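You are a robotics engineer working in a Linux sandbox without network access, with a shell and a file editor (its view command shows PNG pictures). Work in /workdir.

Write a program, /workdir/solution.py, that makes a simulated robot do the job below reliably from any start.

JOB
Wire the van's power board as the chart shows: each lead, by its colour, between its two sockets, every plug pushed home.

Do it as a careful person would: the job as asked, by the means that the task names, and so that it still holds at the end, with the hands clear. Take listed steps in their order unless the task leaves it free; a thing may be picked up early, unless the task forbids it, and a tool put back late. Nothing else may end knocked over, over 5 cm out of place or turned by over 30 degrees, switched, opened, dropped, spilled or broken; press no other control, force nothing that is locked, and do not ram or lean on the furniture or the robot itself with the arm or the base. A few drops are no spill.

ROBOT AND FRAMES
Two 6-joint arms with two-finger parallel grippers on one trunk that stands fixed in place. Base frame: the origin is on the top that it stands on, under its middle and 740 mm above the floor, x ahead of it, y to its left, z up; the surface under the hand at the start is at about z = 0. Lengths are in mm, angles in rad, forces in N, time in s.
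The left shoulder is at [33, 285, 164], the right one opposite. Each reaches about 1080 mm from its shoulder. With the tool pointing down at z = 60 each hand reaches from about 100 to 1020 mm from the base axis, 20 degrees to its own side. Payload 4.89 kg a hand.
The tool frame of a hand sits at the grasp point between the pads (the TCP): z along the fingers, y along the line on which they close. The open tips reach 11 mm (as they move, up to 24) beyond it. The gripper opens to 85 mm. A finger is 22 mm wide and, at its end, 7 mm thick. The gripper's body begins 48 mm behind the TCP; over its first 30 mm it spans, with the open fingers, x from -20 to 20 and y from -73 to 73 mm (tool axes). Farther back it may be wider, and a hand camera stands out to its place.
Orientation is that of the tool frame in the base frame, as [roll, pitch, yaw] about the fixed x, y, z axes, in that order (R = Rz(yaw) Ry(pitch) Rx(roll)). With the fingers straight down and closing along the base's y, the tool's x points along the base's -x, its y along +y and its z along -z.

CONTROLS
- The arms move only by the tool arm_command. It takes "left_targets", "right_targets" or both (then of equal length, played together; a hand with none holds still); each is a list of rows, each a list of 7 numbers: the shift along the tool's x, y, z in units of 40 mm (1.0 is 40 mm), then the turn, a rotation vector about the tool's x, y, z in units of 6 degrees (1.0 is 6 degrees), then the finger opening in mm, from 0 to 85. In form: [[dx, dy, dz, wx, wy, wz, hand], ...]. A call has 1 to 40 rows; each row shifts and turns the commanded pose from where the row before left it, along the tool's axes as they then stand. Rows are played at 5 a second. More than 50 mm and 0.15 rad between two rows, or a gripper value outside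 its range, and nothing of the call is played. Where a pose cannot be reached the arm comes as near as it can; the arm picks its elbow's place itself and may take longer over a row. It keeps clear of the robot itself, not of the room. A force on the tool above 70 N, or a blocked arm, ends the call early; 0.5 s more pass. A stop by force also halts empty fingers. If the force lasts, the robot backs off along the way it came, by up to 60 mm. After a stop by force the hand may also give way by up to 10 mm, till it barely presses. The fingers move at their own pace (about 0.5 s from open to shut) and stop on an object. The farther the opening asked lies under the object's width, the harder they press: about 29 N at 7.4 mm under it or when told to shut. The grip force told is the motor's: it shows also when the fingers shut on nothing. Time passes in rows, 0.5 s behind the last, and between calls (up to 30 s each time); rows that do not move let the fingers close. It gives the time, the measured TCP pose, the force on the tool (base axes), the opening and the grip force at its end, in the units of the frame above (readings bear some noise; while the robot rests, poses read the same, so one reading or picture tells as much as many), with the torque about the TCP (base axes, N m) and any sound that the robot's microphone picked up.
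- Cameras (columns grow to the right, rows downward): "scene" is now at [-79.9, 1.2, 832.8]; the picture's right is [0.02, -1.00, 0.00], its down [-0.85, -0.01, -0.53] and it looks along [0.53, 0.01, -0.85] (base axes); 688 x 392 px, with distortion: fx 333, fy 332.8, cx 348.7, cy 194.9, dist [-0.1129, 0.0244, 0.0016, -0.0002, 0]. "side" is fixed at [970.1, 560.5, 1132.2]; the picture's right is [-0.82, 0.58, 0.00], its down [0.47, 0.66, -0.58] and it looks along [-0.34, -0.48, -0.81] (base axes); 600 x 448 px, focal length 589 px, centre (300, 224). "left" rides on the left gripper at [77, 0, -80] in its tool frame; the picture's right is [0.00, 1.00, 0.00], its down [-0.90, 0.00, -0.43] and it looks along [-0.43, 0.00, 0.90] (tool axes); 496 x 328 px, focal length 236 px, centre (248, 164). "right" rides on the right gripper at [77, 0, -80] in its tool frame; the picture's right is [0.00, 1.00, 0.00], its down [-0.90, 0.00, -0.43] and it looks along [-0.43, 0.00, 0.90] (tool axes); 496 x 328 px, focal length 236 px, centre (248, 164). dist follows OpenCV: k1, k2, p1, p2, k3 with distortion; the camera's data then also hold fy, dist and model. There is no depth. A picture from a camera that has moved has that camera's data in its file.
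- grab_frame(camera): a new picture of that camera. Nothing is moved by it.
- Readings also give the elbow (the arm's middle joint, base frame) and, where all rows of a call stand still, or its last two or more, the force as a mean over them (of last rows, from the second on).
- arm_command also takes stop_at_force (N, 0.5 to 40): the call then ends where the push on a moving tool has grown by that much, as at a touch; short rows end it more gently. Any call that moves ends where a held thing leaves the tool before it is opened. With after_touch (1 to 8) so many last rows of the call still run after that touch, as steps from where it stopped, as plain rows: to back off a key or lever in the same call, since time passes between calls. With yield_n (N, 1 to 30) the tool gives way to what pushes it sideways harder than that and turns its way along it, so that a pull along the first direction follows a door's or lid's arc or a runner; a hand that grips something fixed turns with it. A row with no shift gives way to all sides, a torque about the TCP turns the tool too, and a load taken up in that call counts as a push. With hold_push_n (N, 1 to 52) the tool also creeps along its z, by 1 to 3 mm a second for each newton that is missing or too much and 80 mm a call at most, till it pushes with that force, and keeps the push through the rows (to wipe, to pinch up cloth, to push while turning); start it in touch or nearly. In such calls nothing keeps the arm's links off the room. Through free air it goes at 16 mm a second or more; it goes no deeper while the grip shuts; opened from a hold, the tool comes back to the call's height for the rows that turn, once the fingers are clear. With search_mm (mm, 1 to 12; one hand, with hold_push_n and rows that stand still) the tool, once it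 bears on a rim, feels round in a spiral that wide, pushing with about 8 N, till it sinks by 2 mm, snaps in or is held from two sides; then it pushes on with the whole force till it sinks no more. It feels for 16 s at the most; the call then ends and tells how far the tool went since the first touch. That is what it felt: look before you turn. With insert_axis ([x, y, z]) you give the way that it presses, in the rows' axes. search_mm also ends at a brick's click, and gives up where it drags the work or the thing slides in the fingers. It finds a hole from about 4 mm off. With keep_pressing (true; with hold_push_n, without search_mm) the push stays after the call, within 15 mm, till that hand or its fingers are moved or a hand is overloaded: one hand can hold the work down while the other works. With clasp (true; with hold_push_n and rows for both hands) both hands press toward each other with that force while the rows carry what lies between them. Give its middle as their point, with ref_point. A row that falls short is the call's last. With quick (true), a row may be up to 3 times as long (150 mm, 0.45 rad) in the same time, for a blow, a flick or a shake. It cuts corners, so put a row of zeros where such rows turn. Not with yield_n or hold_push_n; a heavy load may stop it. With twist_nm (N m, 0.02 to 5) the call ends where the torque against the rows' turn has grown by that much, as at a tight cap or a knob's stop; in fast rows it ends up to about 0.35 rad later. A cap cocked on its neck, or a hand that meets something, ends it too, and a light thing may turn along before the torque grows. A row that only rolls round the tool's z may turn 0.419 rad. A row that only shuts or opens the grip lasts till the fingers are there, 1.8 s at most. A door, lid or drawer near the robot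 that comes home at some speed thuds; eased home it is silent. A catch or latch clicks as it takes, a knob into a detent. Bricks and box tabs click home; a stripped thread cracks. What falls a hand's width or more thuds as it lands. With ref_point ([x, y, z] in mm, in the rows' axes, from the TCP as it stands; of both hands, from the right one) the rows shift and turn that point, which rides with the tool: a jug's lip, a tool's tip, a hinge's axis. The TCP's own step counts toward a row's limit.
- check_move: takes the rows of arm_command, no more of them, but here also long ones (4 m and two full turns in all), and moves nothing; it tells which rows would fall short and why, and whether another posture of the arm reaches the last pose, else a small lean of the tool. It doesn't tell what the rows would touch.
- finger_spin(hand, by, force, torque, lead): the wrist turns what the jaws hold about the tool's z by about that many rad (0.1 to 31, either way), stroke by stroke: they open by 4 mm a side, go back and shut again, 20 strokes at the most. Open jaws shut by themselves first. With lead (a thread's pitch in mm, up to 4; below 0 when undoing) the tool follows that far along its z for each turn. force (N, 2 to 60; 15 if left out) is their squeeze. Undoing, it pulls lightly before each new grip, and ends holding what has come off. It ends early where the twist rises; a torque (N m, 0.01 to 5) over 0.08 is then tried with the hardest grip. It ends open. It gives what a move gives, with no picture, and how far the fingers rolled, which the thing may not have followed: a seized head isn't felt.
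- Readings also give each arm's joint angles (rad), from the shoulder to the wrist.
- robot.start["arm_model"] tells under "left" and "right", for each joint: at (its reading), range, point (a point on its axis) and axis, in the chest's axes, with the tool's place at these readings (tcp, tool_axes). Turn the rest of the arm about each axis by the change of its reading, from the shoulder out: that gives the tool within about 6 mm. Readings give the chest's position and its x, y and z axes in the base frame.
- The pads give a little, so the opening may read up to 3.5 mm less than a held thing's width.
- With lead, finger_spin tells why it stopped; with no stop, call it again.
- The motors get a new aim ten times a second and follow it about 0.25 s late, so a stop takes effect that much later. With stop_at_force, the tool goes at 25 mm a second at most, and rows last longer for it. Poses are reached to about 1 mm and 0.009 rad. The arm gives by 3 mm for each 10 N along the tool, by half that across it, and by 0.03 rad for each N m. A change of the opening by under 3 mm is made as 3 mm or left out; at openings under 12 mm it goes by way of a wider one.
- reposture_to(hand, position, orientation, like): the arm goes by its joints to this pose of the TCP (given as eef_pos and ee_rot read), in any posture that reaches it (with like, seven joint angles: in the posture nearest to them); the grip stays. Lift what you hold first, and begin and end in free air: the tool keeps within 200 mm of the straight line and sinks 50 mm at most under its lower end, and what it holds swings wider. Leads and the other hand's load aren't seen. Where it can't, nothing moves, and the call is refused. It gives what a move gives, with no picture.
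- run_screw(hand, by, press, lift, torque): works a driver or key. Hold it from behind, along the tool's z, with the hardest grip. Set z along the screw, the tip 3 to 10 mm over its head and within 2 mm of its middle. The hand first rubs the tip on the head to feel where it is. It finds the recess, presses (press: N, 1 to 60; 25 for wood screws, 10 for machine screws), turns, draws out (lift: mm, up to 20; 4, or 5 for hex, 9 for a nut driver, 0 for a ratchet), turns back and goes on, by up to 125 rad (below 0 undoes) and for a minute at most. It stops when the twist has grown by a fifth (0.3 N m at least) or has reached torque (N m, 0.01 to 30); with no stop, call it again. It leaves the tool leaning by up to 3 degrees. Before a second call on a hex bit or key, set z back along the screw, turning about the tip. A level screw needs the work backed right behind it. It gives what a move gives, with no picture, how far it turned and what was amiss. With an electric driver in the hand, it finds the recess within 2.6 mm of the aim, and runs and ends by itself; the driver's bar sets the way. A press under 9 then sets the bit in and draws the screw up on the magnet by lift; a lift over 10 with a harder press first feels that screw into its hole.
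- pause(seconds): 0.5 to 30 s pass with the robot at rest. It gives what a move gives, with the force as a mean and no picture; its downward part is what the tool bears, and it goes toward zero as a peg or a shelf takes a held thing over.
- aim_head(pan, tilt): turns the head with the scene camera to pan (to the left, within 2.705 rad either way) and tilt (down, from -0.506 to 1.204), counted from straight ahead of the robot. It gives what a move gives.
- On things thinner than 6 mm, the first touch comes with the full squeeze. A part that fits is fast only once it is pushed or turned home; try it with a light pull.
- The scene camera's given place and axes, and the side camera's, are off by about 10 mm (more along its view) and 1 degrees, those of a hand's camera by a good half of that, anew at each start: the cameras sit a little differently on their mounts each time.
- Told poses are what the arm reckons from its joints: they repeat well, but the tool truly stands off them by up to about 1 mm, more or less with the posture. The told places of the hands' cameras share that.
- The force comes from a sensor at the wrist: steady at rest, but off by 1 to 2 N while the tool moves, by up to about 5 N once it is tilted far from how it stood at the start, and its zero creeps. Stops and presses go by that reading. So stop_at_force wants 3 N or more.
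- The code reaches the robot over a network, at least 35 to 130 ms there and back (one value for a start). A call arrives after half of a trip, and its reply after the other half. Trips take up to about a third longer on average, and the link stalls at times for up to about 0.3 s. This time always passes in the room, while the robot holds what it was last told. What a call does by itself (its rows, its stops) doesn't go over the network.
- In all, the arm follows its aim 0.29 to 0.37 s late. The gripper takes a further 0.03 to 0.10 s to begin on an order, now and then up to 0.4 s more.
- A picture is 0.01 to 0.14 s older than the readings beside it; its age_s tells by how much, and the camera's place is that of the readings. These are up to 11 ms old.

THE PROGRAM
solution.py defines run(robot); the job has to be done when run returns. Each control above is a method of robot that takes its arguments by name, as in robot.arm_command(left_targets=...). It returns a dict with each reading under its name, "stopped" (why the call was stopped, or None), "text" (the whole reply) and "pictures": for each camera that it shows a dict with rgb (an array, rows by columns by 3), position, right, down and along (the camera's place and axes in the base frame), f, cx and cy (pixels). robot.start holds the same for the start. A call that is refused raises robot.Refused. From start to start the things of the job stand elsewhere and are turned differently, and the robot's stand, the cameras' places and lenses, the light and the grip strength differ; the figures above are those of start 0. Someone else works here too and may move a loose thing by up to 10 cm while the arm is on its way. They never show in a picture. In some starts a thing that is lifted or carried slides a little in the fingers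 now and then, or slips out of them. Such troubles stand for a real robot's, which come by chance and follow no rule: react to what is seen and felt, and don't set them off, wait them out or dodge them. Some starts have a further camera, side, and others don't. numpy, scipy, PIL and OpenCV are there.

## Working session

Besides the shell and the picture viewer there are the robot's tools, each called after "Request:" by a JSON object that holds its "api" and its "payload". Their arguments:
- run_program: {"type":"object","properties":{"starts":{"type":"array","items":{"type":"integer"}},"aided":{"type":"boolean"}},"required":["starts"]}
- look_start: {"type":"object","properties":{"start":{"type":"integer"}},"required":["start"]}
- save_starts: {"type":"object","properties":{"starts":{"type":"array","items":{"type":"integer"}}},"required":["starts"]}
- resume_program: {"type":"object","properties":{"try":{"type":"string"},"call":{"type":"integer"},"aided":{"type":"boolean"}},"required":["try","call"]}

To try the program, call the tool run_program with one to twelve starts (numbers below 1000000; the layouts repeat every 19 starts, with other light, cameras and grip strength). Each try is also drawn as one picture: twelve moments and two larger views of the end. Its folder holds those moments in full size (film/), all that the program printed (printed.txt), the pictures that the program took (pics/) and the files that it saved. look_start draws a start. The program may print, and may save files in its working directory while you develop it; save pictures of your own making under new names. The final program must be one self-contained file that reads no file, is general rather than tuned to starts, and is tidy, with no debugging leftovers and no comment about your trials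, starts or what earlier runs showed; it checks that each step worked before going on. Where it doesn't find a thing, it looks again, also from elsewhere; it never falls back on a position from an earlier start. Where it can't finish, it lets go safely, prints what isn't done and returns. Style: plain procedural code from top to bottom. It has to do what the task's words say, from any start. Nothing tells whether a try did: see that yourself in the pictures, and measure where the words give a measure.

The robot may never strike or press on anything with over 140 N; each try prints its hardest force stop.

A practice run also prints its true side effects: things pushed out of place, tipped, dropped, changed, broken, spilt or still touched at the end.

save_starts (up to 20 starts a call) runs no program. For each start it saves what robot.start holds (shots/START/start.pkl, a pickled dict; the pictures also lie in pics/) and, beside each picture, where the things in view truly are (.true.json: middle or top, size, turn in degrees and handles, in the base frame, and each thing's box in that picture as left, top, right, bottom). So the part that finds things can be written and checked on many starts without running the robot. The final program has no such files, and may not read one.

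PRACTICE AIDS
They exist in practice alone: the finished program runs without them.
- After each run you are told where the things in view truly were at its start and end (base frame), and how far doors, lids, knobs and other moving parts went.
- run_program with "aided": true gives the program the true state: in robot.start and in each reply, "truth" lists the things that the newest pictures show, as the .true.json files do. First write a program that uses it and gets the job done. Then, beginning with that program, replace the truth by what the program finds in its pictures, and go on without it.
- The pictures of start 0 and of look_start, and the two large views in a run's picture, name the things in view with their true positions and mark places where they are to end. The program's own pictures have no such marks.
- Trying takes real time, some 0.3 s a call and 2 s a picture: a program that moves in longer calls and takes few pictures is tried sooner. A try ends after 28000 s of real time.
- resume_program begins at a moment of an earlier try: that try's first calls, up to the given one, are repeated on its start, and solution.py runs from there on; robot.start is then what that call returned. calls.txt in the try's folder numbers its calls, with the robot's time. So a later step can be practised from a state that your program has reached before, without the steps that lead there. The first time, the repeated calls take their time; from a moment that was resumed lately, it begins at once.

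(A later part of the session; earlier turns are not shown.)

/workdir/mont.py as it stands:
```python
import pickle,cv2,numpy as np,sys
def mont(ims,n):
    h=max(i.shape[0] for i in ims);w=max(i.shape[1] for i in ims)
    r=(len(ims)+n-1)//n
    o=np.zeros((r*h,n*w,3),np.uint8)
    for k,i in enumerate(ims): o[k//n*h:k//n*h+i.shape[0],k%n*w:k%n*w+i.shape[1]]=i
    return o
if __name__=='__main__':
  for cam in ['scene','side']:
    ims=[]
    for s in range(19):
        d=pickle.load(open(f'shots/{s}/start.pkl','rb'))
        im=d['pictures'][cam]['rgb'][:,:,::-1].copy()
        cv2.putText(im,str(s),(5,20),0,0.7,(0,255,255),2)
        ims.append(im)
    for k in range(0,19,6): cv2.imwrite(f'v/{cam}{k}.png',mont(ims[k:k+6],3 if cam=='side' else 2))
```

View /workdir/v/scene0.png

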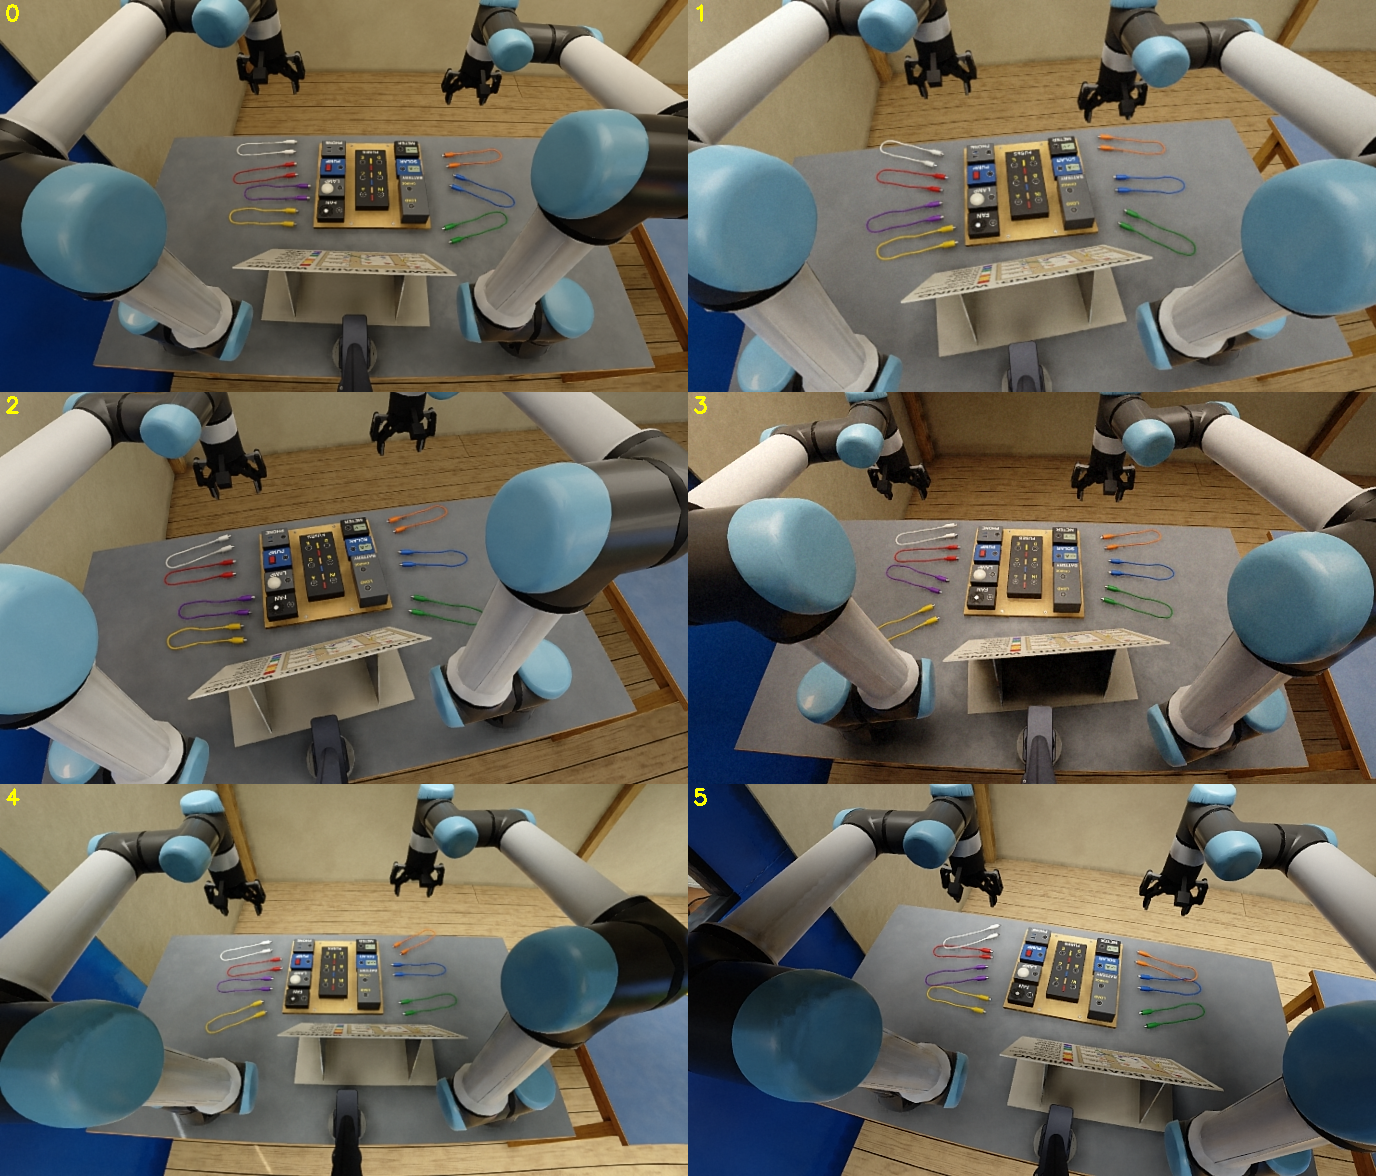

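View /workdir/v/side0.png

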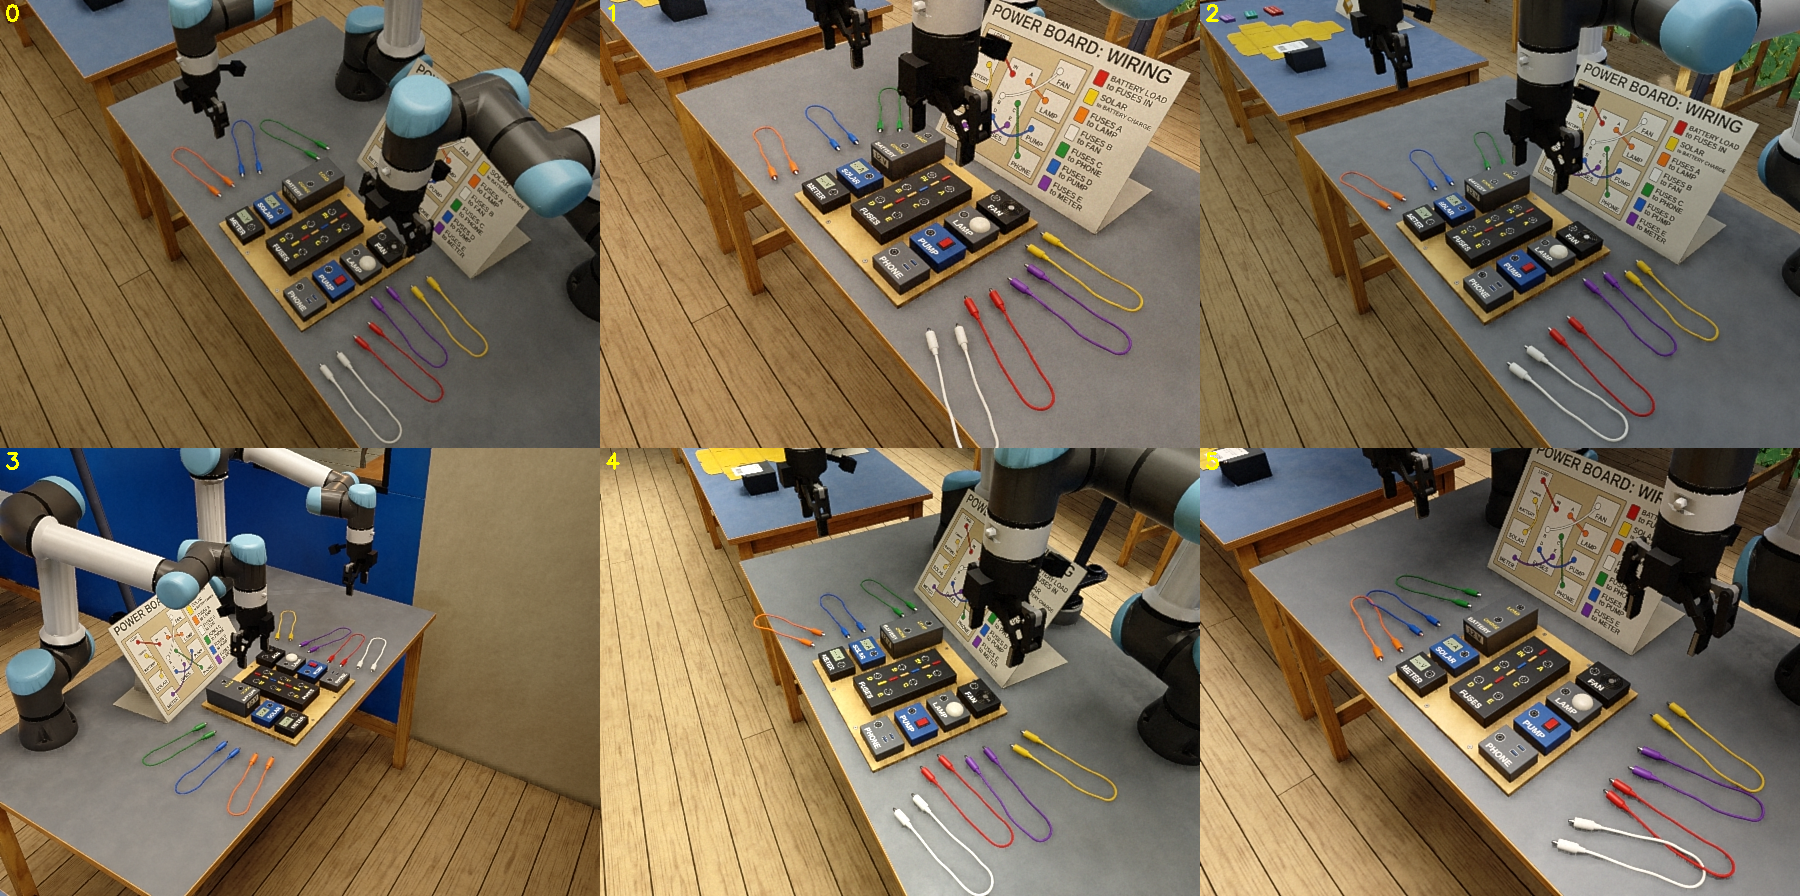

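View /workdir/v/side6.png

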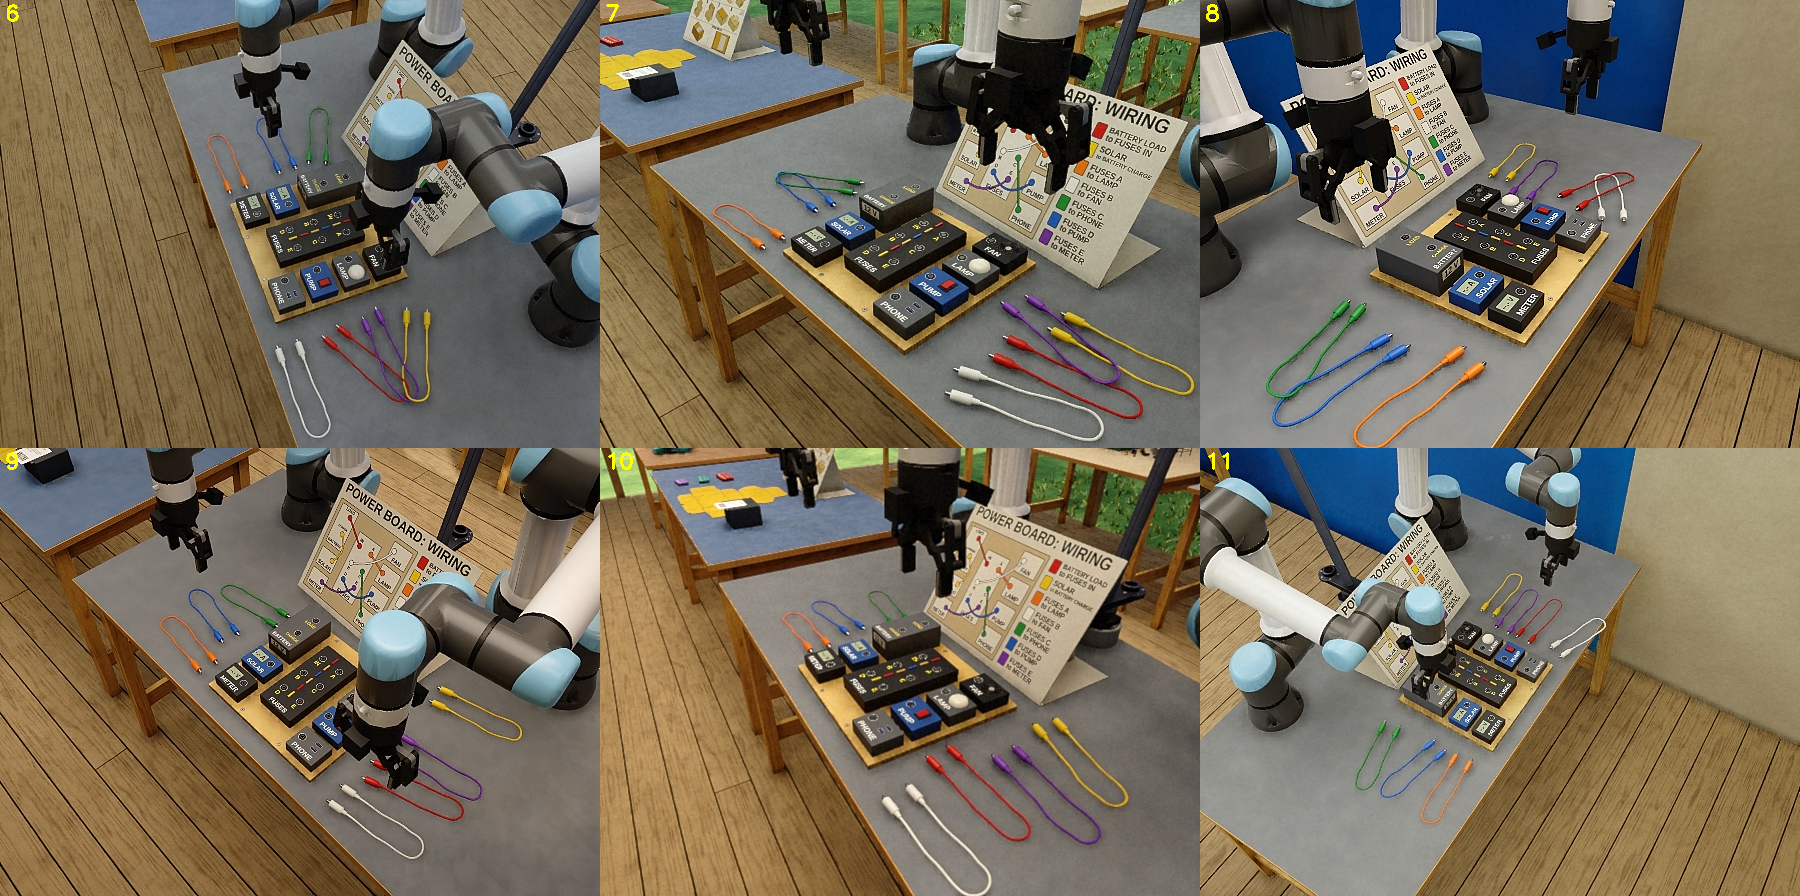

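View /workdir/v/side12.png

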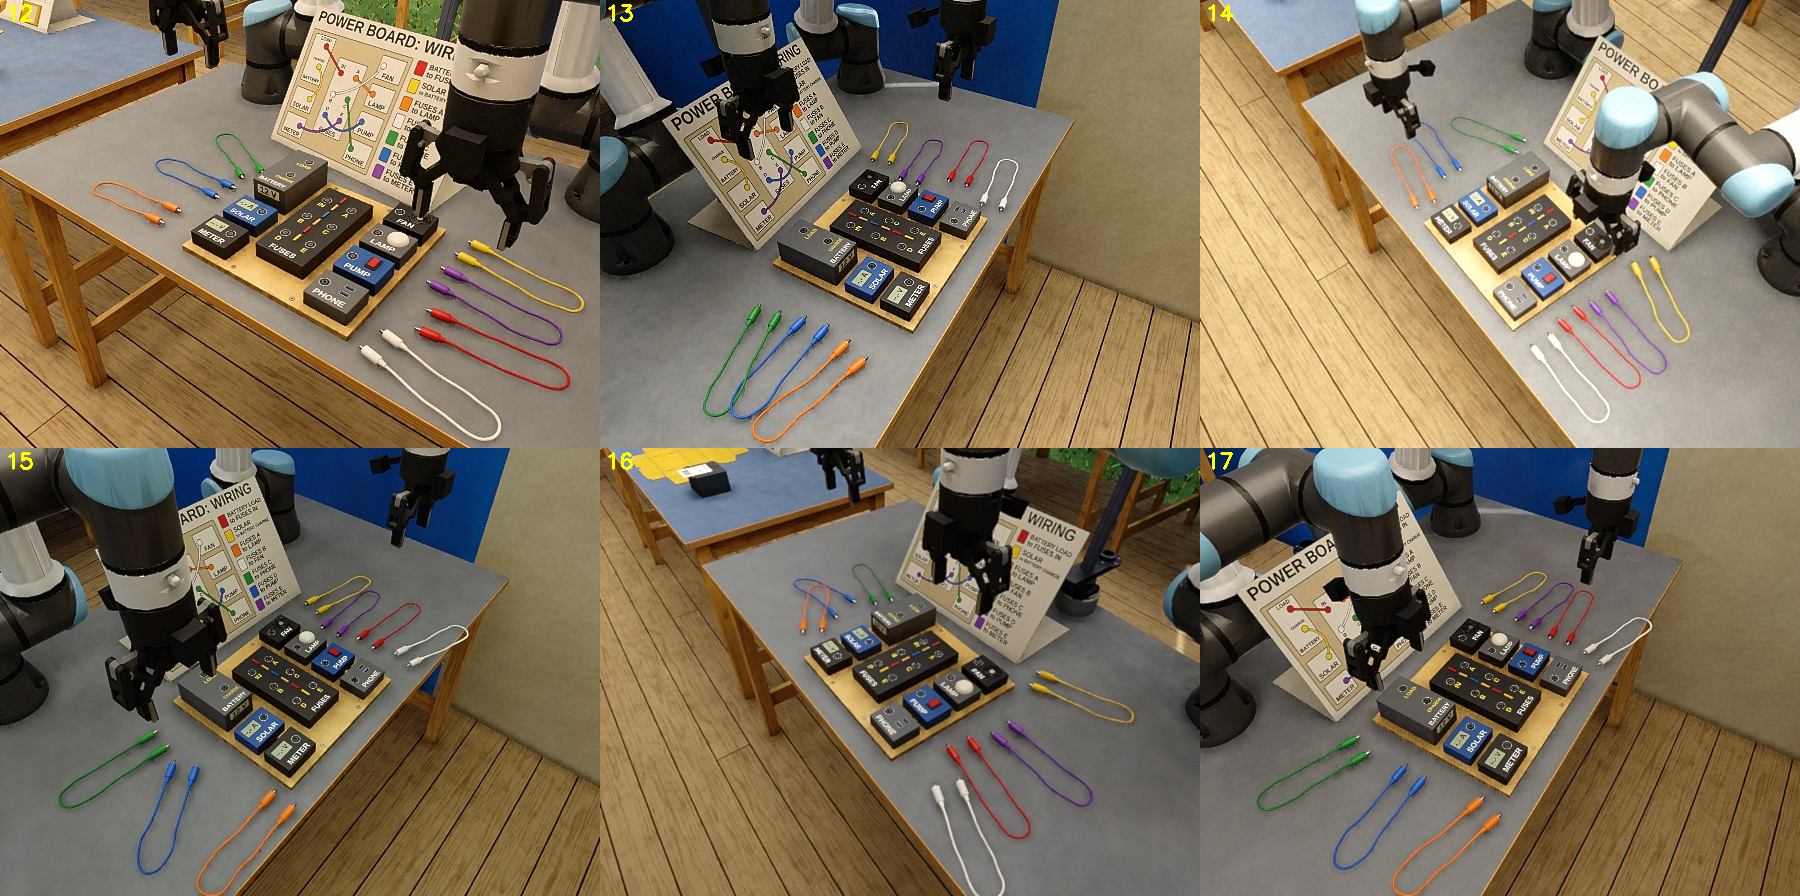

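```bash
cd /workdir; python3 -c "
import json,glob
for s in range(19):
    T={}
    for f in glob.glob(f'shots/{s}/pics/*.true.json'):
        for t in json.load(open(f))['things']:
            t.pop('box',None)
            T[(t['name'],tuple(t.get('centre',t.get('top',[]))))]=t
    print('start',s, len(T))
    if s<2:
      for k in sorted(T): print('  ',T[k])
    else:
      print('   ',[(k[0],[int(x) for x in k[1][:2]],T[k].get('yaw')) for k in sorted(T) if 'lead' not in k[0]])
"
python3 -c "
import pickle,cv2
from mont import mont
ims=[]
for s,b in [(1,(340,0,600,250)),(12,(260,0,520,250)),(10,(310,40,570,290))]:
    d=pickle.load(open(f'shots/{s}/start.pkl','rb'))
    im=d['pictures']['side']['rgb'][b[1]:b[3],b[0]:b[2],::-1]
    ims.append(cv2.resize(im,None,fx=2.5,fy=2.5,interpolation=cv2.INTER_CUBIC))
cv2.imwrite('v/a.png',mont(ims,3))
"
```

```text
start 0 16
   {'name': 'blue lead', 'centre': [454.0, -422.0, 3.0], 'corners': [[415.0, -479.0, 2.0], [442.0, -490.0, 2.0], [509.0, -354.0, 7.0], [468.0, -336.0, 7.0]], 'top_z': 7.0}
   {'name': 'green lead', 'centre': [355.0, -380.0, 3.0], 'corners': [[307.0, -307.0, 7.0], [363.0, -451.0, 2.0], [393.0, -439.0, 2.0], [349.0, -293.0, 7.0]], 'top_z': 7.0}
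   {'name': 'green plug', 'centre': [300.0, -286.0, 7.0], 'size': [14.0, 14.0, 48.0], 'yaw': -160.0, 'tilt': 90, 'foot_top_z': [0.0, 14.0]}
   {'name': 'green plug', 'centre': [342.0, -272.0, 7.0], 'size': [14.0, 14.0, 48.0], 'yaw': 18.0, 'tilt': 90, 'foot_top_z': [0.0, 14.0]}
   {'name': 'orange lead', 'centre': [605.0, -420.0, 3.0], 'corners': [[569.0, -341.0, 7.0], [604.0, -491.0, 2.0], [637.0, -480.0, 2.0], [613.0, -333.0, 7.0]], 'top_z': 7.0}
   {'name': 'orange plug', 'centre': [566.0, -319.0, 7.0], 'size': [14.0, 14.0, 48.0], 'yaw': 9.0, 'tilt': 90, 'foot_top_z': [0.0, 14.0]}
   {'name': 'orange plug', 'centre': [609.0, -311.0, 7.0], 'size': [14.0, 14.0, 48.0], 'yaw': -170.0, 'tilt': 90, 'foot_top_z': [0.0, 14.0]}
   {'name': 'red lead', 'centre': [526.0, 311.0, 3.0], 'corners': [[499.0, 380.0, 2.0], [519.0, 224.0, 7.0], [562.0, 232.0, 7.0], [528.0, 384.0, 2.0]], 'top_z': 7.0}
   {'name': 'red plug', 'centre': [522.0, 202.0, 7.0], 'size': [14.0, 14.0, 48.0], 'yaw': -169.0, 'tilt': 90, 'foot_top_z': [0.0, 14.0]}
   {'name': 'red plug', 'centre': [566.0, 210.0, 7.0], 'size': [14.0, 14.0, 48.0], 'yaw': 9.0, 'tilt': 90, 'foot_top_z': [0.0, 14.0]}
   {'name': 'white lead', 'centre': [637.0, 325.0, 3.0], 'corners': [[615.0, 389.0, 2.0], [618.0, 240.0, 7.0], [662.0, 241.0, 7.0], [652.0, 392.0, 2.0]], 'top_z': 7.0}
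   {'name': 'white plug', 'centre': [619.0, 218.0, 7.0], 'size': [14.0, 14.0, 48.0], 'yaw': -176.0, 'tilt': 90, 'foot_top_z': [0.0, 14.0]}
   {'name': 'white plug', 'centre': [663.0, 219.0, 7.0], 'size': [14.0, 14.0, 48.0], 'yaw': 1.0, 'tilt': 90, 'foot_top_z': [0.0, 14.0]}
   {'name': 'yellow lead', 'centre': [375.0, 296.0, 3.0], 'corners': [[360.0, 365.0, 2.0], [350.0, 212.0, 7.0], [394.0, 211.0, 7.0], [392.0, 366.0, 2.0]], 'top_z': 7.0}
   {'name': 'yellow plug', 'centre': [349.0, 190.0, 7.0], 'size': [14.0, 14.0, 48.0], 'yaw': -3.0, 'tilt': 90, 'foot_top_z': [0.0, 14.0]}
   {'name': 'yellow plug', 'centre': [393.0, 188.0, 7.0], 'size': [14.0, 14.0, 48.0], 'yaw': 178.0, 'tilt': 90, 'foot_top_z': [0.0, 14.0]}
start 1 16
   {'name': 'blue lead', 'centre': [465.0, -422.0, 3.0], 'corners': [[445.0, -489.0, 2.0], [474.0, -490.0, 2.0], [497.0, -341.0, 7.0], [454.0, -336.0, 7.0]], 'top_z': 7.0}
   {'name': 'green lead', 'centre': [301.0, -393.0, 3.0], 'corners': [[248.0, -442.0, 2.0], [275.0, -458.0, 2.0], [367.0, -337.0, 7.0], [332.0, -311.0, 7.0]], 'top_z': 7.0}
   {'name': 'green plug', 'centre': [345.0, -293.0, 7.0], 'size': [14.0, 14.0, 48.0], 'yaw': 146.0, 'tilt': 90, 'foot_top_z': [0.0, 14.0]}
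   {'name': 'green plug', 'centre': [380.0, -319.0, 7.0], 'size': [14.0, 14.0, 48.0], 'yaw': -36.0, 'tilt': 90, 'foot_top_z': [0.0, 14.0]}
   {'name': 'orange lead', 'centre': [609.0, -407.0, 3.0], 'corners': [[581.0, -472.0, 2.0], [615.0, -474.0, 2.0], [649.0, -329.0, 7.0], [606.0, -320.0, 7.0]], 'top_z': 7.0}
   {'name': 'orange plug', 'centre': [611.0, -298.0, 7.0], 'size': [14.0, 14.0, 48.0], 'yaw': -14.0, 'tilt': 90, 'foot_top_z': [0.0, 14.0]}
   {'name': 'orange plug', 'centre': [654.0, -308.0, 7.0], 'size': [14.0, 14.0, 48.0], 'yaw': 168.0, 'tilt': 90, 'foot_top_z': [0.0, 14.0]}
   {'name': 'red lead', 'centre': [571.0, 295.0, 3.0], 'corners': [[525.0, 221.0, 7.0], [567.0, 208.0, 7.0], [605.0, 360.0, 2.0], [577.0, 369.0, 2.0]], 'top_z': 7.0}
   {'name': 'red plug', 'centre': [519.0, 199.0, 7.0], 'size': [14.0, 14.0, 48.0], 'yaw': 164.0, 'tilt': 90, 'foot_top_z': [0.0, 14.0]}
   {'name': 'red plug', 'centre': [561.0, 187.0, 7.0], 'size': [14.0, 14.0, 48.0], 'yaw': -18.0, 'tilt': 90, 'foot_top_z': [0.0, 14.0]}
   {'name': 'white lead', 'centre': [676.0, 305.0, 3.0], 'corners': [[620.0, 239.0, 7.0], [659.0, 219.0, 7.0], [720.0, 358.0, 1.0], [685.0, 372.0, 2.0]], 'top_z': 7.0}
   {'name': 'white plug', 'centre': [610.0, 219.0, 7.0], 'size': [14.0, 14.0, 48.0], 'yaw': 154.0, 'tilt': 90, 'foot_top_z': [0.0, 14.0]}
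   {'name': 'white plug', 'centre': [649.0, 199.0, 7.0], 'size': [14.0, 14.0, 48.0], 'yaw': 154.0, 'tilt': 90, 'foot_top_z': [0.0, 14.0]}
   {'name': 'yellow lead', 'centre': [356.0, 267.0, 3.0], 'corners': [[330.0, 333.0, 2.0], [344.0, 181.0, 7.0], [388.0, 186.0, 7.0], [361.0, 339.0, 2.0]], 'top_z': 7.0}
   {'name': 'yellow plug', 'centre': [347.0, 159.0, 7.0], 'size': [14.0, 14.0, 48.0], 'yaw': 6.0, 'tilt': 90, 'foot_top_z': [0.0, 14.0]}
   {'name': 'yellow plug', 'centre': [391.0, 164.0, 7.0], 'size': [14.0, 14.0, 48.0], 'yaw': -173.0, 'tilt': 90, 'foot_top_z': [0.0, 14.0]}
start 2 16
    [('green plug', [313, -280], 159.0), ('green plug', [353, -297], -23.0), ('orange plug', [599, -308], 12.0), ('orange plug', [642, -298], -166.0), ('red plug', [523, 214], -179.0), ('red plug', [567, 214], -1.0), ('white plug', [620, 219], -166.0), ('white plug', [663, 228], 12.0), ('yellow plug', [316, 189], -10.0), ('yellow plug', [356, 196], -5.0)]
start 3 16
    [('green plug', [393, -192], 164.0), ('green plug', [435, -205], -18.0), ('orange plug', [590, -218], 12.0), ('orange plug', [633, -208], -166.0), ('red plug', [531, 283], -176.0), ('red plug', [575, 286], 3.0), ('white plug', [623, 302], -166.0), ('white plug', [667, 311], 11.0), ('yellow plug', [316, 304], 27.0), ('yellow plug', [355, 325], -152.0)]
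start 4 16
    [('green plug', [341, -204], -167.0), ('green plug', [384, -196], 11.0), ('orange plug', [605, -216], 35.0), ('orange plug', [641, -191], 35.0), ('red plug', [519, 264], -169.0), ('red plug', [563, 272], 10.0), ('white plug', [604, 316], -165.0), ('white plug', [647, 326], 13.0), ('yellow plug', [333, 290], 23.0), ('yellow plug', [373, 308], -156.0)]
start 5 16
    [('green plug', [366, -221], -157.0), ('green plug', [407, -205], 21.0), ('orange plug', [588, -185], 171.0), ('orange plug', [630, -190], 165.0), ('red plug', [510, 324], 8.0), ('red plug', [535, 331], -178.0), ('white plug', [601, 327], -145.0), ('white plug', [645, 335], -148.0), ('yellow plug', [313, 286], -5.0), ('yellow plug', [357, 283], 176.0)]
start 6 16
    [('green plug', [376, -174], 158.0), ('green plug', [416, -192], -24.0), ('orange plug', [598, -175], 0.0), ('orange plug', [642, -174], -179.0), ('red plug', [523, 289], -153.0), ('red plug', [561, 302], -155.0), ('white plug', [625, 292], -179.0), ('white plug', [669, 291], -2.0), ('yellow plug', [345, 326], -29.0), ('yellow plug', [384, 306], 153.0)]
start 7 16
    [('green plug', [389, -344], 31.0), ('green plug', [428, -318], 29.0), ('orange plug', [629, -276], 2.0), ('orange plug', [673, -273], -177.0), ('red plug', [514, 216], 11.0), ('red plug', [557, 225], 15.0), ('white plug', [611, 208], -152.0), ('white plug', [650, 229], 27.0), ('yellow plug', [408, 245], 7.0), ('yellow plug', [452, 251], 5.0)]
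start 8 16
    [('green plug', [356, -356], 8.0), ('green plug', [385, -348], 10.0), ('orange plug', [572, -339], -15.0), ('orange plug', [615, -350], 166.0), ('red plug', [512, 167], 159.0), ('red plug', [564, 140], 43.0), ('white plug', [611, 130], -153.0), ('white plug', [652, 150], 22.0), ('yellow plug', [326, 163], 7.0), ('yellow plug', [369, 169], -172.0)]
start 9 16
    [('green plug', [378, -171], -170.0), ('green plug', [421, -165], 8.0), ('orange plug', [597, -177], -7.0), ('orange plug', [640, -182], 174.0), ('red plug', [520, 289], -161.0), ('red plug', [561, 304], 18.0), ('white plug', [609, 287], -169.0), ('white plug', [653, 294], 9.0), ('yellow plug', [270, 263], 14.0), ('yellow plug', [313, 274], -165.0)]
start 10 16
    [('green plug', [343, -290], 173.0), ('green plug', [387, -297], -9.0), ('orange plug', [561, -283], 0.0), ('orange plug', [605, -282], -179.0), ('red plug', [510, 161], -175.0), ('red plug', [554, 164], 4.0), ('white plug', [615, 203], -173.0), ('white plug', [659, 206], 5.0), ('yellow plug', [303, 197], -9.0), ('yellow plug', [347, 190], 172.0)]
start 11 16
    [('green plug', [354, -315], -165.0), ('green plug', [397, -305], 13.0), ('orange plug', [577, -292], 4.0), ('orange plug', [621, -288], -174.0), ('red plug', [505, 177], 177.0), ('red plug', [549, 174], -5.0), ('white plug', [620, 194], 161.0), ('white plug', [661, 179], 161.0), ('yellow plug', [354, 209], 1.0), ('yellow plug', [398, 210], -178.0)]
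start 12 16
    [('green plug', [376, -182], 152.0), ('green plug', [414, -204], -30.0), ('orange plug', [584, -220], 2.0), ('orange plug', [628, -217], -176.0), ('red plug', [529, 303], -174.0), ('red plug', [573, 307], 5.0), ('white plug', [613, 269], 172.0), ('white plug', [657, 261], -11.0), ('yellow plug', [341, 284], -6.0), ('yellow plug', [385, 280], 175.0)]
start 13 16
    [('green plug', [389, -428], -165.0), ('green plug', [430, -420], -167.0), ('orange plug', [564, -408], 173.0), ('orange plug', [606, -421], 165.0), ('red plug', [517, 120], -173.0), ('red plug', [561, 125], 6.0), ('white plug', [619, 79], -170.0), ('white plug', [663, 85], 8.0), ('yellow plug', [314, 97], 14.0), ('yellow plug', [357, 108], -165.0)]
start 14 16
    [('green plug', [314, -244], -153.0), ('green plug', [354, -226], 25.0), ('orange plug', [594, -225], -14.0), ('orange plug', [637, -235], 167.0), ('red plug', [515, 222], -176.0), ('red plug', [559, 224], 3.0), ('white plug', [598, 238], -179.0), ('white plug', [642, 236], -2.0), ('yellow plug', [303, 233], -21.0), ('yellow plug', [344, 218], 160.0)]
start 15 16
    [('green plug', [365, -308], 172.0), ('green plug', [409, -315], -10.0), ('orange plug', [633, -258], 0.0), ('orange plug', [677, -258], -179.0), ('red plug', [524, 203], 175.0), ('red plug', [568, 199], -6.0), ('white plug', [622, 213], 162.0), ('white plug', [664, 200], 162.0), ('yellow plug', [352, 224], -11.0), ('yellow plug', [395, 214], 173.0)]
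start 16 16
    [('green plug', [363, -302], 168.0), ('green plug', [406, -313], -14.0), ('orange plug', [563, -294], -35.0), ('orange plug', [601, -319], 150.0), ('red plug', [510, 181], 170.0), ('red plug', [554, 173], -11.0), ('white plug', [589, 238], 161.0), ('white plug', [630, 223], -21.0), ('yellow plug', [261, 137], 21.0), ('yellow plug', [302, 153], -158.0)]
start 17 16
    [('green plug', [332, -330], 160.0), ('green plug', [373, -347], -22.0), ('orange plug', [609, -314], -16.0), ('orange plug', [652, -326], 165.0), ('red plug', [527, 146], -173.0), ('red plug', [570, 151], 5.0), ('white plug', [623, 142], 162.0), ('white plug', [665, 128], 162.0), ('yellow plug', [332, 167], -16.0), ('yellow plug', [375, 156], 165.0)]
start 18 16
    [('green plug', [378, -214], -161.0), ('green plug', [420, -201], 17.0), ('orange plug', [586, -209], 34.0), ('orange plug', [622, -185], 34.0), ('red plug', [515, 305], 164.0), ('red plug', [557, 292], -18.0), ('white plug', [609, 315], 167.0), ('white plug', [651, 304], -15.0), ('yellow plug', [310, 261], 0.0), ('yellow plug', [354, 262], -178.0)]
```

View /workdir/v/a.png

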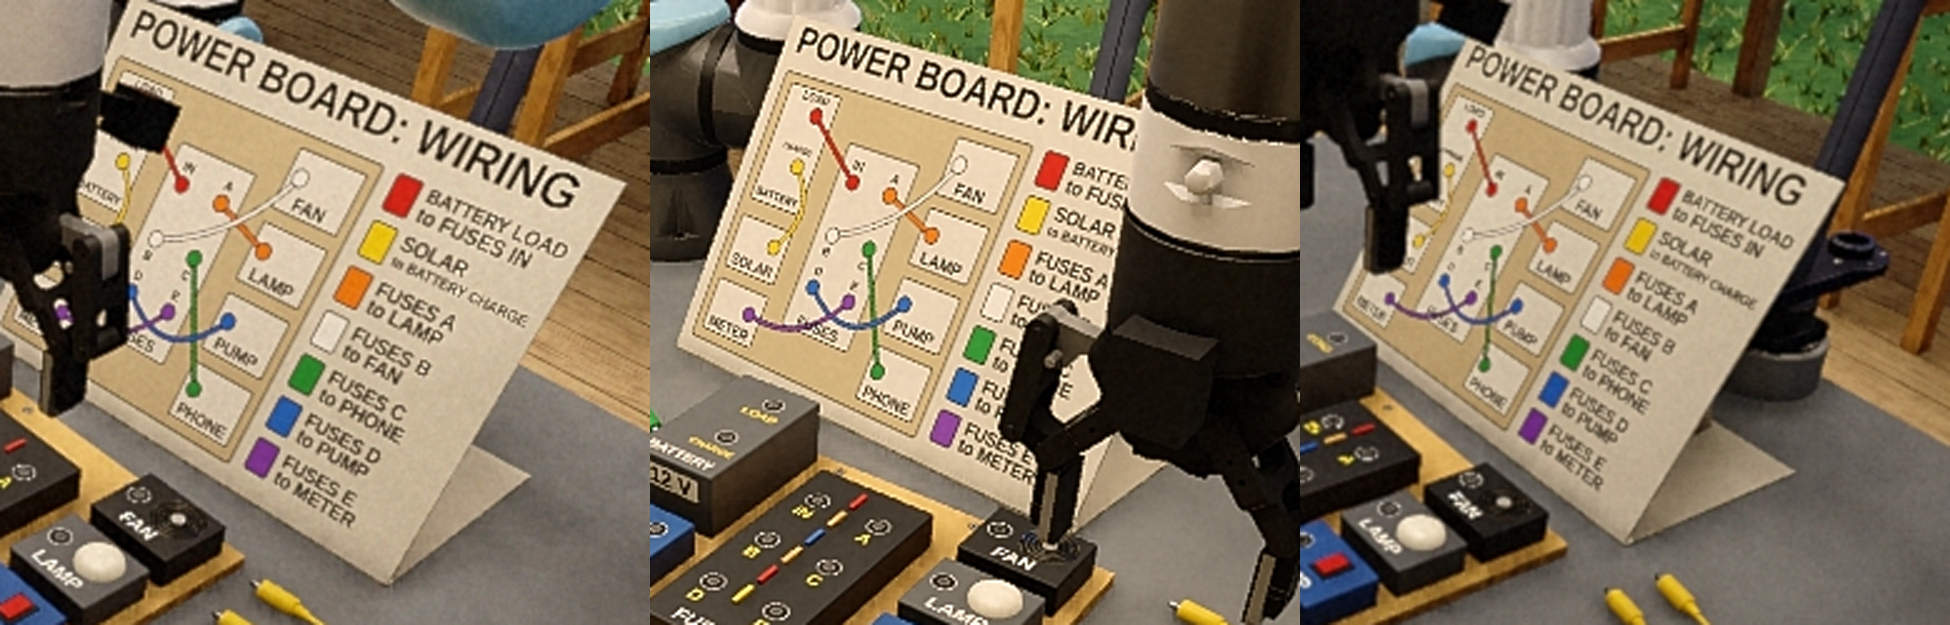

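```bash
cd /workdir; python3 -c "
import pickle,numpy as np
for s in range(19):
    d=pickle.load(open(f'shots/{s}/start.pkl','rb'))
    P=d['pictures']
    print(s,[(c,P[c]['rgb'].shape[:2],P[c]['f'],P[c]['cx'],P[c]['cy'],np.round(P[c].get('dist',[0])[0],2).item()) for c in ['left','right','scene']],d['left_eef_pos'],d['right_eef_pos'],d['arm_model']['left']['point'][0],d['chest position'])
"
cat > lib0.py <<'E'
import numpy as np, pickle, time
from scipy.spatial.transform import Rotation as Rot
def unit(v): return np.asarray(v,float)/np.linalg.norm(v)
def pose_of(r,h): return np.array(r[h+'_eef_pos'],float), Rot.from_euler('xyz',r[h+'_ee_rot']).as_matrix()
def frame(z,xhint):
    z=unit(z); x=unit(np.asarray(xhint,float)-z*np.dot(z,xhint)); return np.column_stack([x,np.cross(z,x),z])
def rows_between(p0,R0,p1,R1,g,mm=40,rad=0.13,n=None):
    rv=Rot.from_matrix(R0.T@R1).as_rotvec()
    n=n or max(1,int(np.ceil(max(np.linalg.norm(p1-p0)/mm,np.linalg.norm(rv)/rad))))
    rows=[];R=R0
    for i in range(n):
        rows.append([*(R.T@(p1-p0)/n/40),*(np.degrees(rv/n)/6),g]); R=R@Rot.from_rotvec(rv/n).as_matrix()
    return [[float(x) for x in r] for r in rows]
class S: pass
def go(robot,h,p,R,g,mm=40,rad=0.13,**kw):
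    p0,R0=pose_of(S.last,h); p=np.array(p,float)
    rows=rows_between(p0,R0,p,R,g,mm,rad)
    t=time.time()
    for i in range(0,len(rows),40):
        S.last=robot.arm_command(**{h+'_targets':rows[i:i+40]},**kw)
        if S.last['stopped']: break
    p1,R1=pose_of(S.last,h)
    print(h,'to',p.round(1),'err',(p1-p).round(1),round(np.degrees(Rot.from_matrix(R1.T@R).magnitude()),2),'F',S.last[h+'_ft_force'],'w',S.last[h+'_gripper_width'],S.last[h+'_gripper_force'],'q',S.last[h+'_joint angles'],S.last['stopped'],'t',S.last['time'],'real',round(time.time()-t,1),list(S.last.get('pictures',{})))
    return S.last
S.shots=[]
def shot(robot,c,tag=''):
    r=robot.grab_frame(camera=c)
    S.shots.append(dict(tag=tag,cam=c,pic=r['pictures'][c],read={k:v for k,v in r.items() if k!='pictures'},last={k:v for k,v in S.last.items() if k!='pictures'}))
    pickle.dump(S.shots,open('shots.pkl','wb'))
    return r
def cam_pose(eye,target,xhint):
    # tool pose that puts the hand camera at eye looking at target; xhint ~ picture up
    C=frame(np.array(target,float)-eye,xhint)
    a=np.arcsin(0.429)
    R=C@Rot.from_rotvec([0,a,0]).as_matrix()
    return np.array(eye,float)-R@np.array([77,0,-80.]),R
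E
cat lib0.py > solution.py; cat >> solution.py <<'E'
def run(robot):
    S.last=robot.start
    print(robot.start.get('truth'))
    go(robot,'right',[560,-420,300],frame([0,0,-1],[-1,0,0]),85)
    print(S.last['text'])
    B=np.array([510,-50,30.])
    for eye,tg,up in [([510,-50,330],B,[-1,0,0]),([450,-100,200],[450,-100,30],[-1,0,0]),([570,-100,200],[570,-100,30],[-1,0,0]),([570,0,200],[570,0,30],[-1,0,0]),([450,0,200],[450,0,30],[-1,0,0]),([510,130,260],B,[-1,0,0]),([510,100,280],B,[0,-1,0]),([510,-150,280],B,[0,-1,0]),([640,-50,280],B,[-1,0,0]),([520,-30,260],[230,-30,130],[0,0,1])]:
        go(robot,'left',*cam_pose(np.array(eye,float),tg,up),85); r=shot(robot,'left','board')
    print(r['text'])
    go(robot,'left',*cam_pose(np.array([545,210,135.]),[545,210,0],[0,-1,0]),85); shot(robot,'left','plug')
    # look at the right gripper
    go(robot,'right',[560,-150,200],frame([0,0,-1],[-1,0,0]),14)
    go(robot,'left',*cam_pose(np.array([560,70,300.]),[560,-150,240],[0,0,1]),85); shot(robot,'left','grip'); shot(robot,'side'); shot(robot,'right')
    go(robot,'right',[560,-150,200],frame([0,0,-1],[0,-1,0]),14); shot(robot,'left','grip')
    go(robot,'right',[560,-150,200],frame([0,0,-1],[0,-1,0]),30); shot(robot,'left','grip')
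    go(robot,'right',[560,-150,200],frame([0,0,-1],[-1,0,0]),30)
    go(robot,'right',[560,-150,200],frame([0,0,-1],[0,1,0]),30); shot(robot,'left','grip')
E
```

```text
0 [('left', (328, 496), 236.4, 248.0, 164.0, 0), ('right', (328, 496), 236.4, 248.0, 164.0, 0), ('scene', (392, 688), 333.0, 348.7, 194.9, -0.11)] [528.2, 188.6, 345.2] [600.4, -297.6, 250.9] [60.0, 420.0, 0.0] [-0.1, -0.2, 164.0]
1 [('left', (328, 496), 236.4, 248.0, 164.0, 0), ('right', (328, 496), 236.4, 248.0, 164.0, 0), ('scene', (392, 688), 365.3, 348.7, 194.9, -0.11)] [582.7, 115.6, 289.4] [505.8, -242.6, 248.1] [60.0, 420.0, 0.0] [0.1, 0.0, 163.9]
2 [('left', (328, 496), 236.4, 248.0, 164.0, 0), ('right', (328, 496), 236.4, 248.0, 164.0, 0), ('scene', (392, 688), 355.4, 348.7, 194.9, -0.11)] [548.6, 117.3, 285.1] [594.1, -269.6, 312.2] [60.0, 420.0, 0.0] [0.1, -0.1, 164.0]
3 [('left', (328, 496), 236.4, 248.0, 164.0, 0), ('right', (328, 496), 236.4, 248.0, 164.0, 0), ('scene', (392, 688), 337.7, 348.7, 194.9, -0.11)] [566.6, 363.1, 238.8] [544.3, -135.7, 262.7] [60.0, 420.0, 0.0] [-0.1, 0.2, 164.0]
4 [('left', (328, 496), 236.4, 248.0, 164.0, 0), ('right', (328, 496), 236.4, 248.0, 164.0, 0), ('scene', (392, 688), 279.1, 348.7, 194.9, -0.11)] [481.0, 289.0, 325.7] [579.5, -189.3, 312.7] [60.0, 420.0, 0.0] [-0.1, -0.0, 164.1]
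5 [('left', (328, 496), 236.4, 248.0, 164.0, 0), ('right', (328, 496), 236.4, 248.0, 164.0, 0), ('scene', (392, 688), 314.6, 348.7, 194.9, -0.11)] [474.2, 299.5, 296.2] [535.1, -167.3, 303.7] [60.0, 420.0, 0.0] [0.1, 0.0, 163.8]
6 [('left', (328, 496), 236.4, 248.0, 164.0, 0), ('right', (328, 496), 236.4, 248.0, 164.0, 0), ('scene', (392, 688), 307.2, 348.7, 194.9, -0.11)] [483.2, 286.3, 336.3] [550.3, -107.9, 281.8] [60.0, 420.0, 0.0] [0.0, -0.1, 164.0]
7 [('left', (328, 496), 236.4, 248.0, 164.0, 0), ('right', (328, 496), 236.4, 248.0, 164.0, 0), ('scene', (392, 688), 281.2, 348.7, 194.9, -0.11)] [567.7, 218.0, 318.3] [540.4, -268.4, 342.2] [60.0, 420.0, 0.0] [-0.2, 0.0, 164.1]
8 [('left', (328, 496), 236.4, 248.0, 164.0, 0), ('right', (328, 496), 236.4, 248.0, 164.0, 0), ('scene', (392, 688), 355.4, 348.7, 194.9, -0.11)] [545.6, 131.2, 240.9] [437.1, -352.9, 244.8] [60.0, 420.0, 0.0] [-0.1, 0.0, 164.1]
9 [('left', (328, 496), 236.4, 248.0, 164.0, 0), ('right', (328, 496), 236.4, 248.0, 164.0, 0), ('scene', (392, 688), 326.1, 348.7, 194.9, -0.11)] [671.9, 369.8, 301.6] [595.2, -203.6, 304.2] [60.0, 420.0, 0.0] [-0.0, 0.1, 164.0]
10 [('left', (328, 496), 236.4, 248.0, 164.0, 0), ('right', (328, 496), 236.4, 248.0, 164.0, 0), ('scene', (392, 688), 340.7, 348.7, 194.9, -0.11)] [550.5, 112.1, 319.6] [571.7, -314.4, 328.5] [60.0, 420.0, 0.0] [0.0, 0.0, 164.0]
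11 [('left', (328, 496), 236.4, 248.0, 164.0, 0), ('right', (328, 496), 236.4, 248.0, 164.0, 0), ('scene', (392, 688), 355.3, 348.7, 194.9, -0.11)] [581.0, 228.8, 261.3] [508.1, -237.3, 247.5] [60.0, 420.0, 0.0] [-0.0, 0.1, 164.0]
12 [('left', (328, 496), 236.4, 248.0, 164.0, 0), ('right', (328, 496), 236.4, 248.0, 164.0, 0), ('scene', (392, 688), 326.5, 348.7, 194.9, -0.11)] [642.5, 339.2, 262.4] [531.7, -177.9, 293.2] [60.0, 420.0, 0.0] [-0.1, 0.0, 164.1]
13 [('left', (328, 496), 236.4, 248.0, 164.0, 0), ('right', (328, 496), 236.4, 248.0, 164.0, 0), ('scene', (392, 688), 311.4, 348.7, 194.9, -0.11)] [560.8, -5.3, 313.6] [372.2, -295.0, 298.3] [60.0, 420.0, 0.0] [-0.1, 0.1, 164.0]
14 [('left', (328, 496), 236.4, 248.0, 164.0, 0), ('right', (328, 496), 236.4, 248.0, 164.0, 0), ('scene', (392, 688), 280.8, 348.7, 194.9, -0.11)] [517.8, 215.4, 323.4] [619.6, -269.8, 244.5] [60.0, 420.0, 0.0] [0.3, 0.1, 164.1]
15 [('left', (328, 496), 236.4, 248.0, 164.0, 0), ('right', (328, 496), 236.4, 248.0, 164.0, 0), ('scene', (392, 688), 358.9, 348.7, 194.9, -0.11)] [592.2, 200.6, 307.4] [586.8, -343.9, 342.0] [60.0, 420.0, 0.0] [-0.2, -0.1, 164.0]
16 [('left', (328, 496), 236.4, 248.0, 164.0, 0), ('right', (328, 496), 236.4, 248.0, 164.0, 0), ('scene', (392, 688), 329.5, 348.7, 194.9, -0.11)] [544.1, 138.2, 336.8] [472.7, -302.1, 307.7] [60.0, 420.0, 0.0] [-0.0, 0.0, 164.0]
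17 [('left', (328, 496), 236.4, 248.0, 164.0, 0), ('right', (328, 496), 236.4, 248.0, 164.0, 0), ('scene', (392, 688), 276.7, 348.7, 194.9, -0.11)] [611.8, 115.6, 246.4] [476.2, -296.9, 279.4] [60.0, 420.0, 0.0] [0.0, 0.1, 164.0]
18 [('left', (328, 496), 236.4, 248.0, 164.0, 0), ('right', (328, 496), 236.4, 248.0, 164.0, 0), ('scene', (392, 688), 342.8, 348.7, 194.9, -0.11)] [523.1, 288.5, 237.1] [515.0, -222.9, 320.4] [60.0, 420.0, 0.0] [-0.1, -0.1, 164.0]
```

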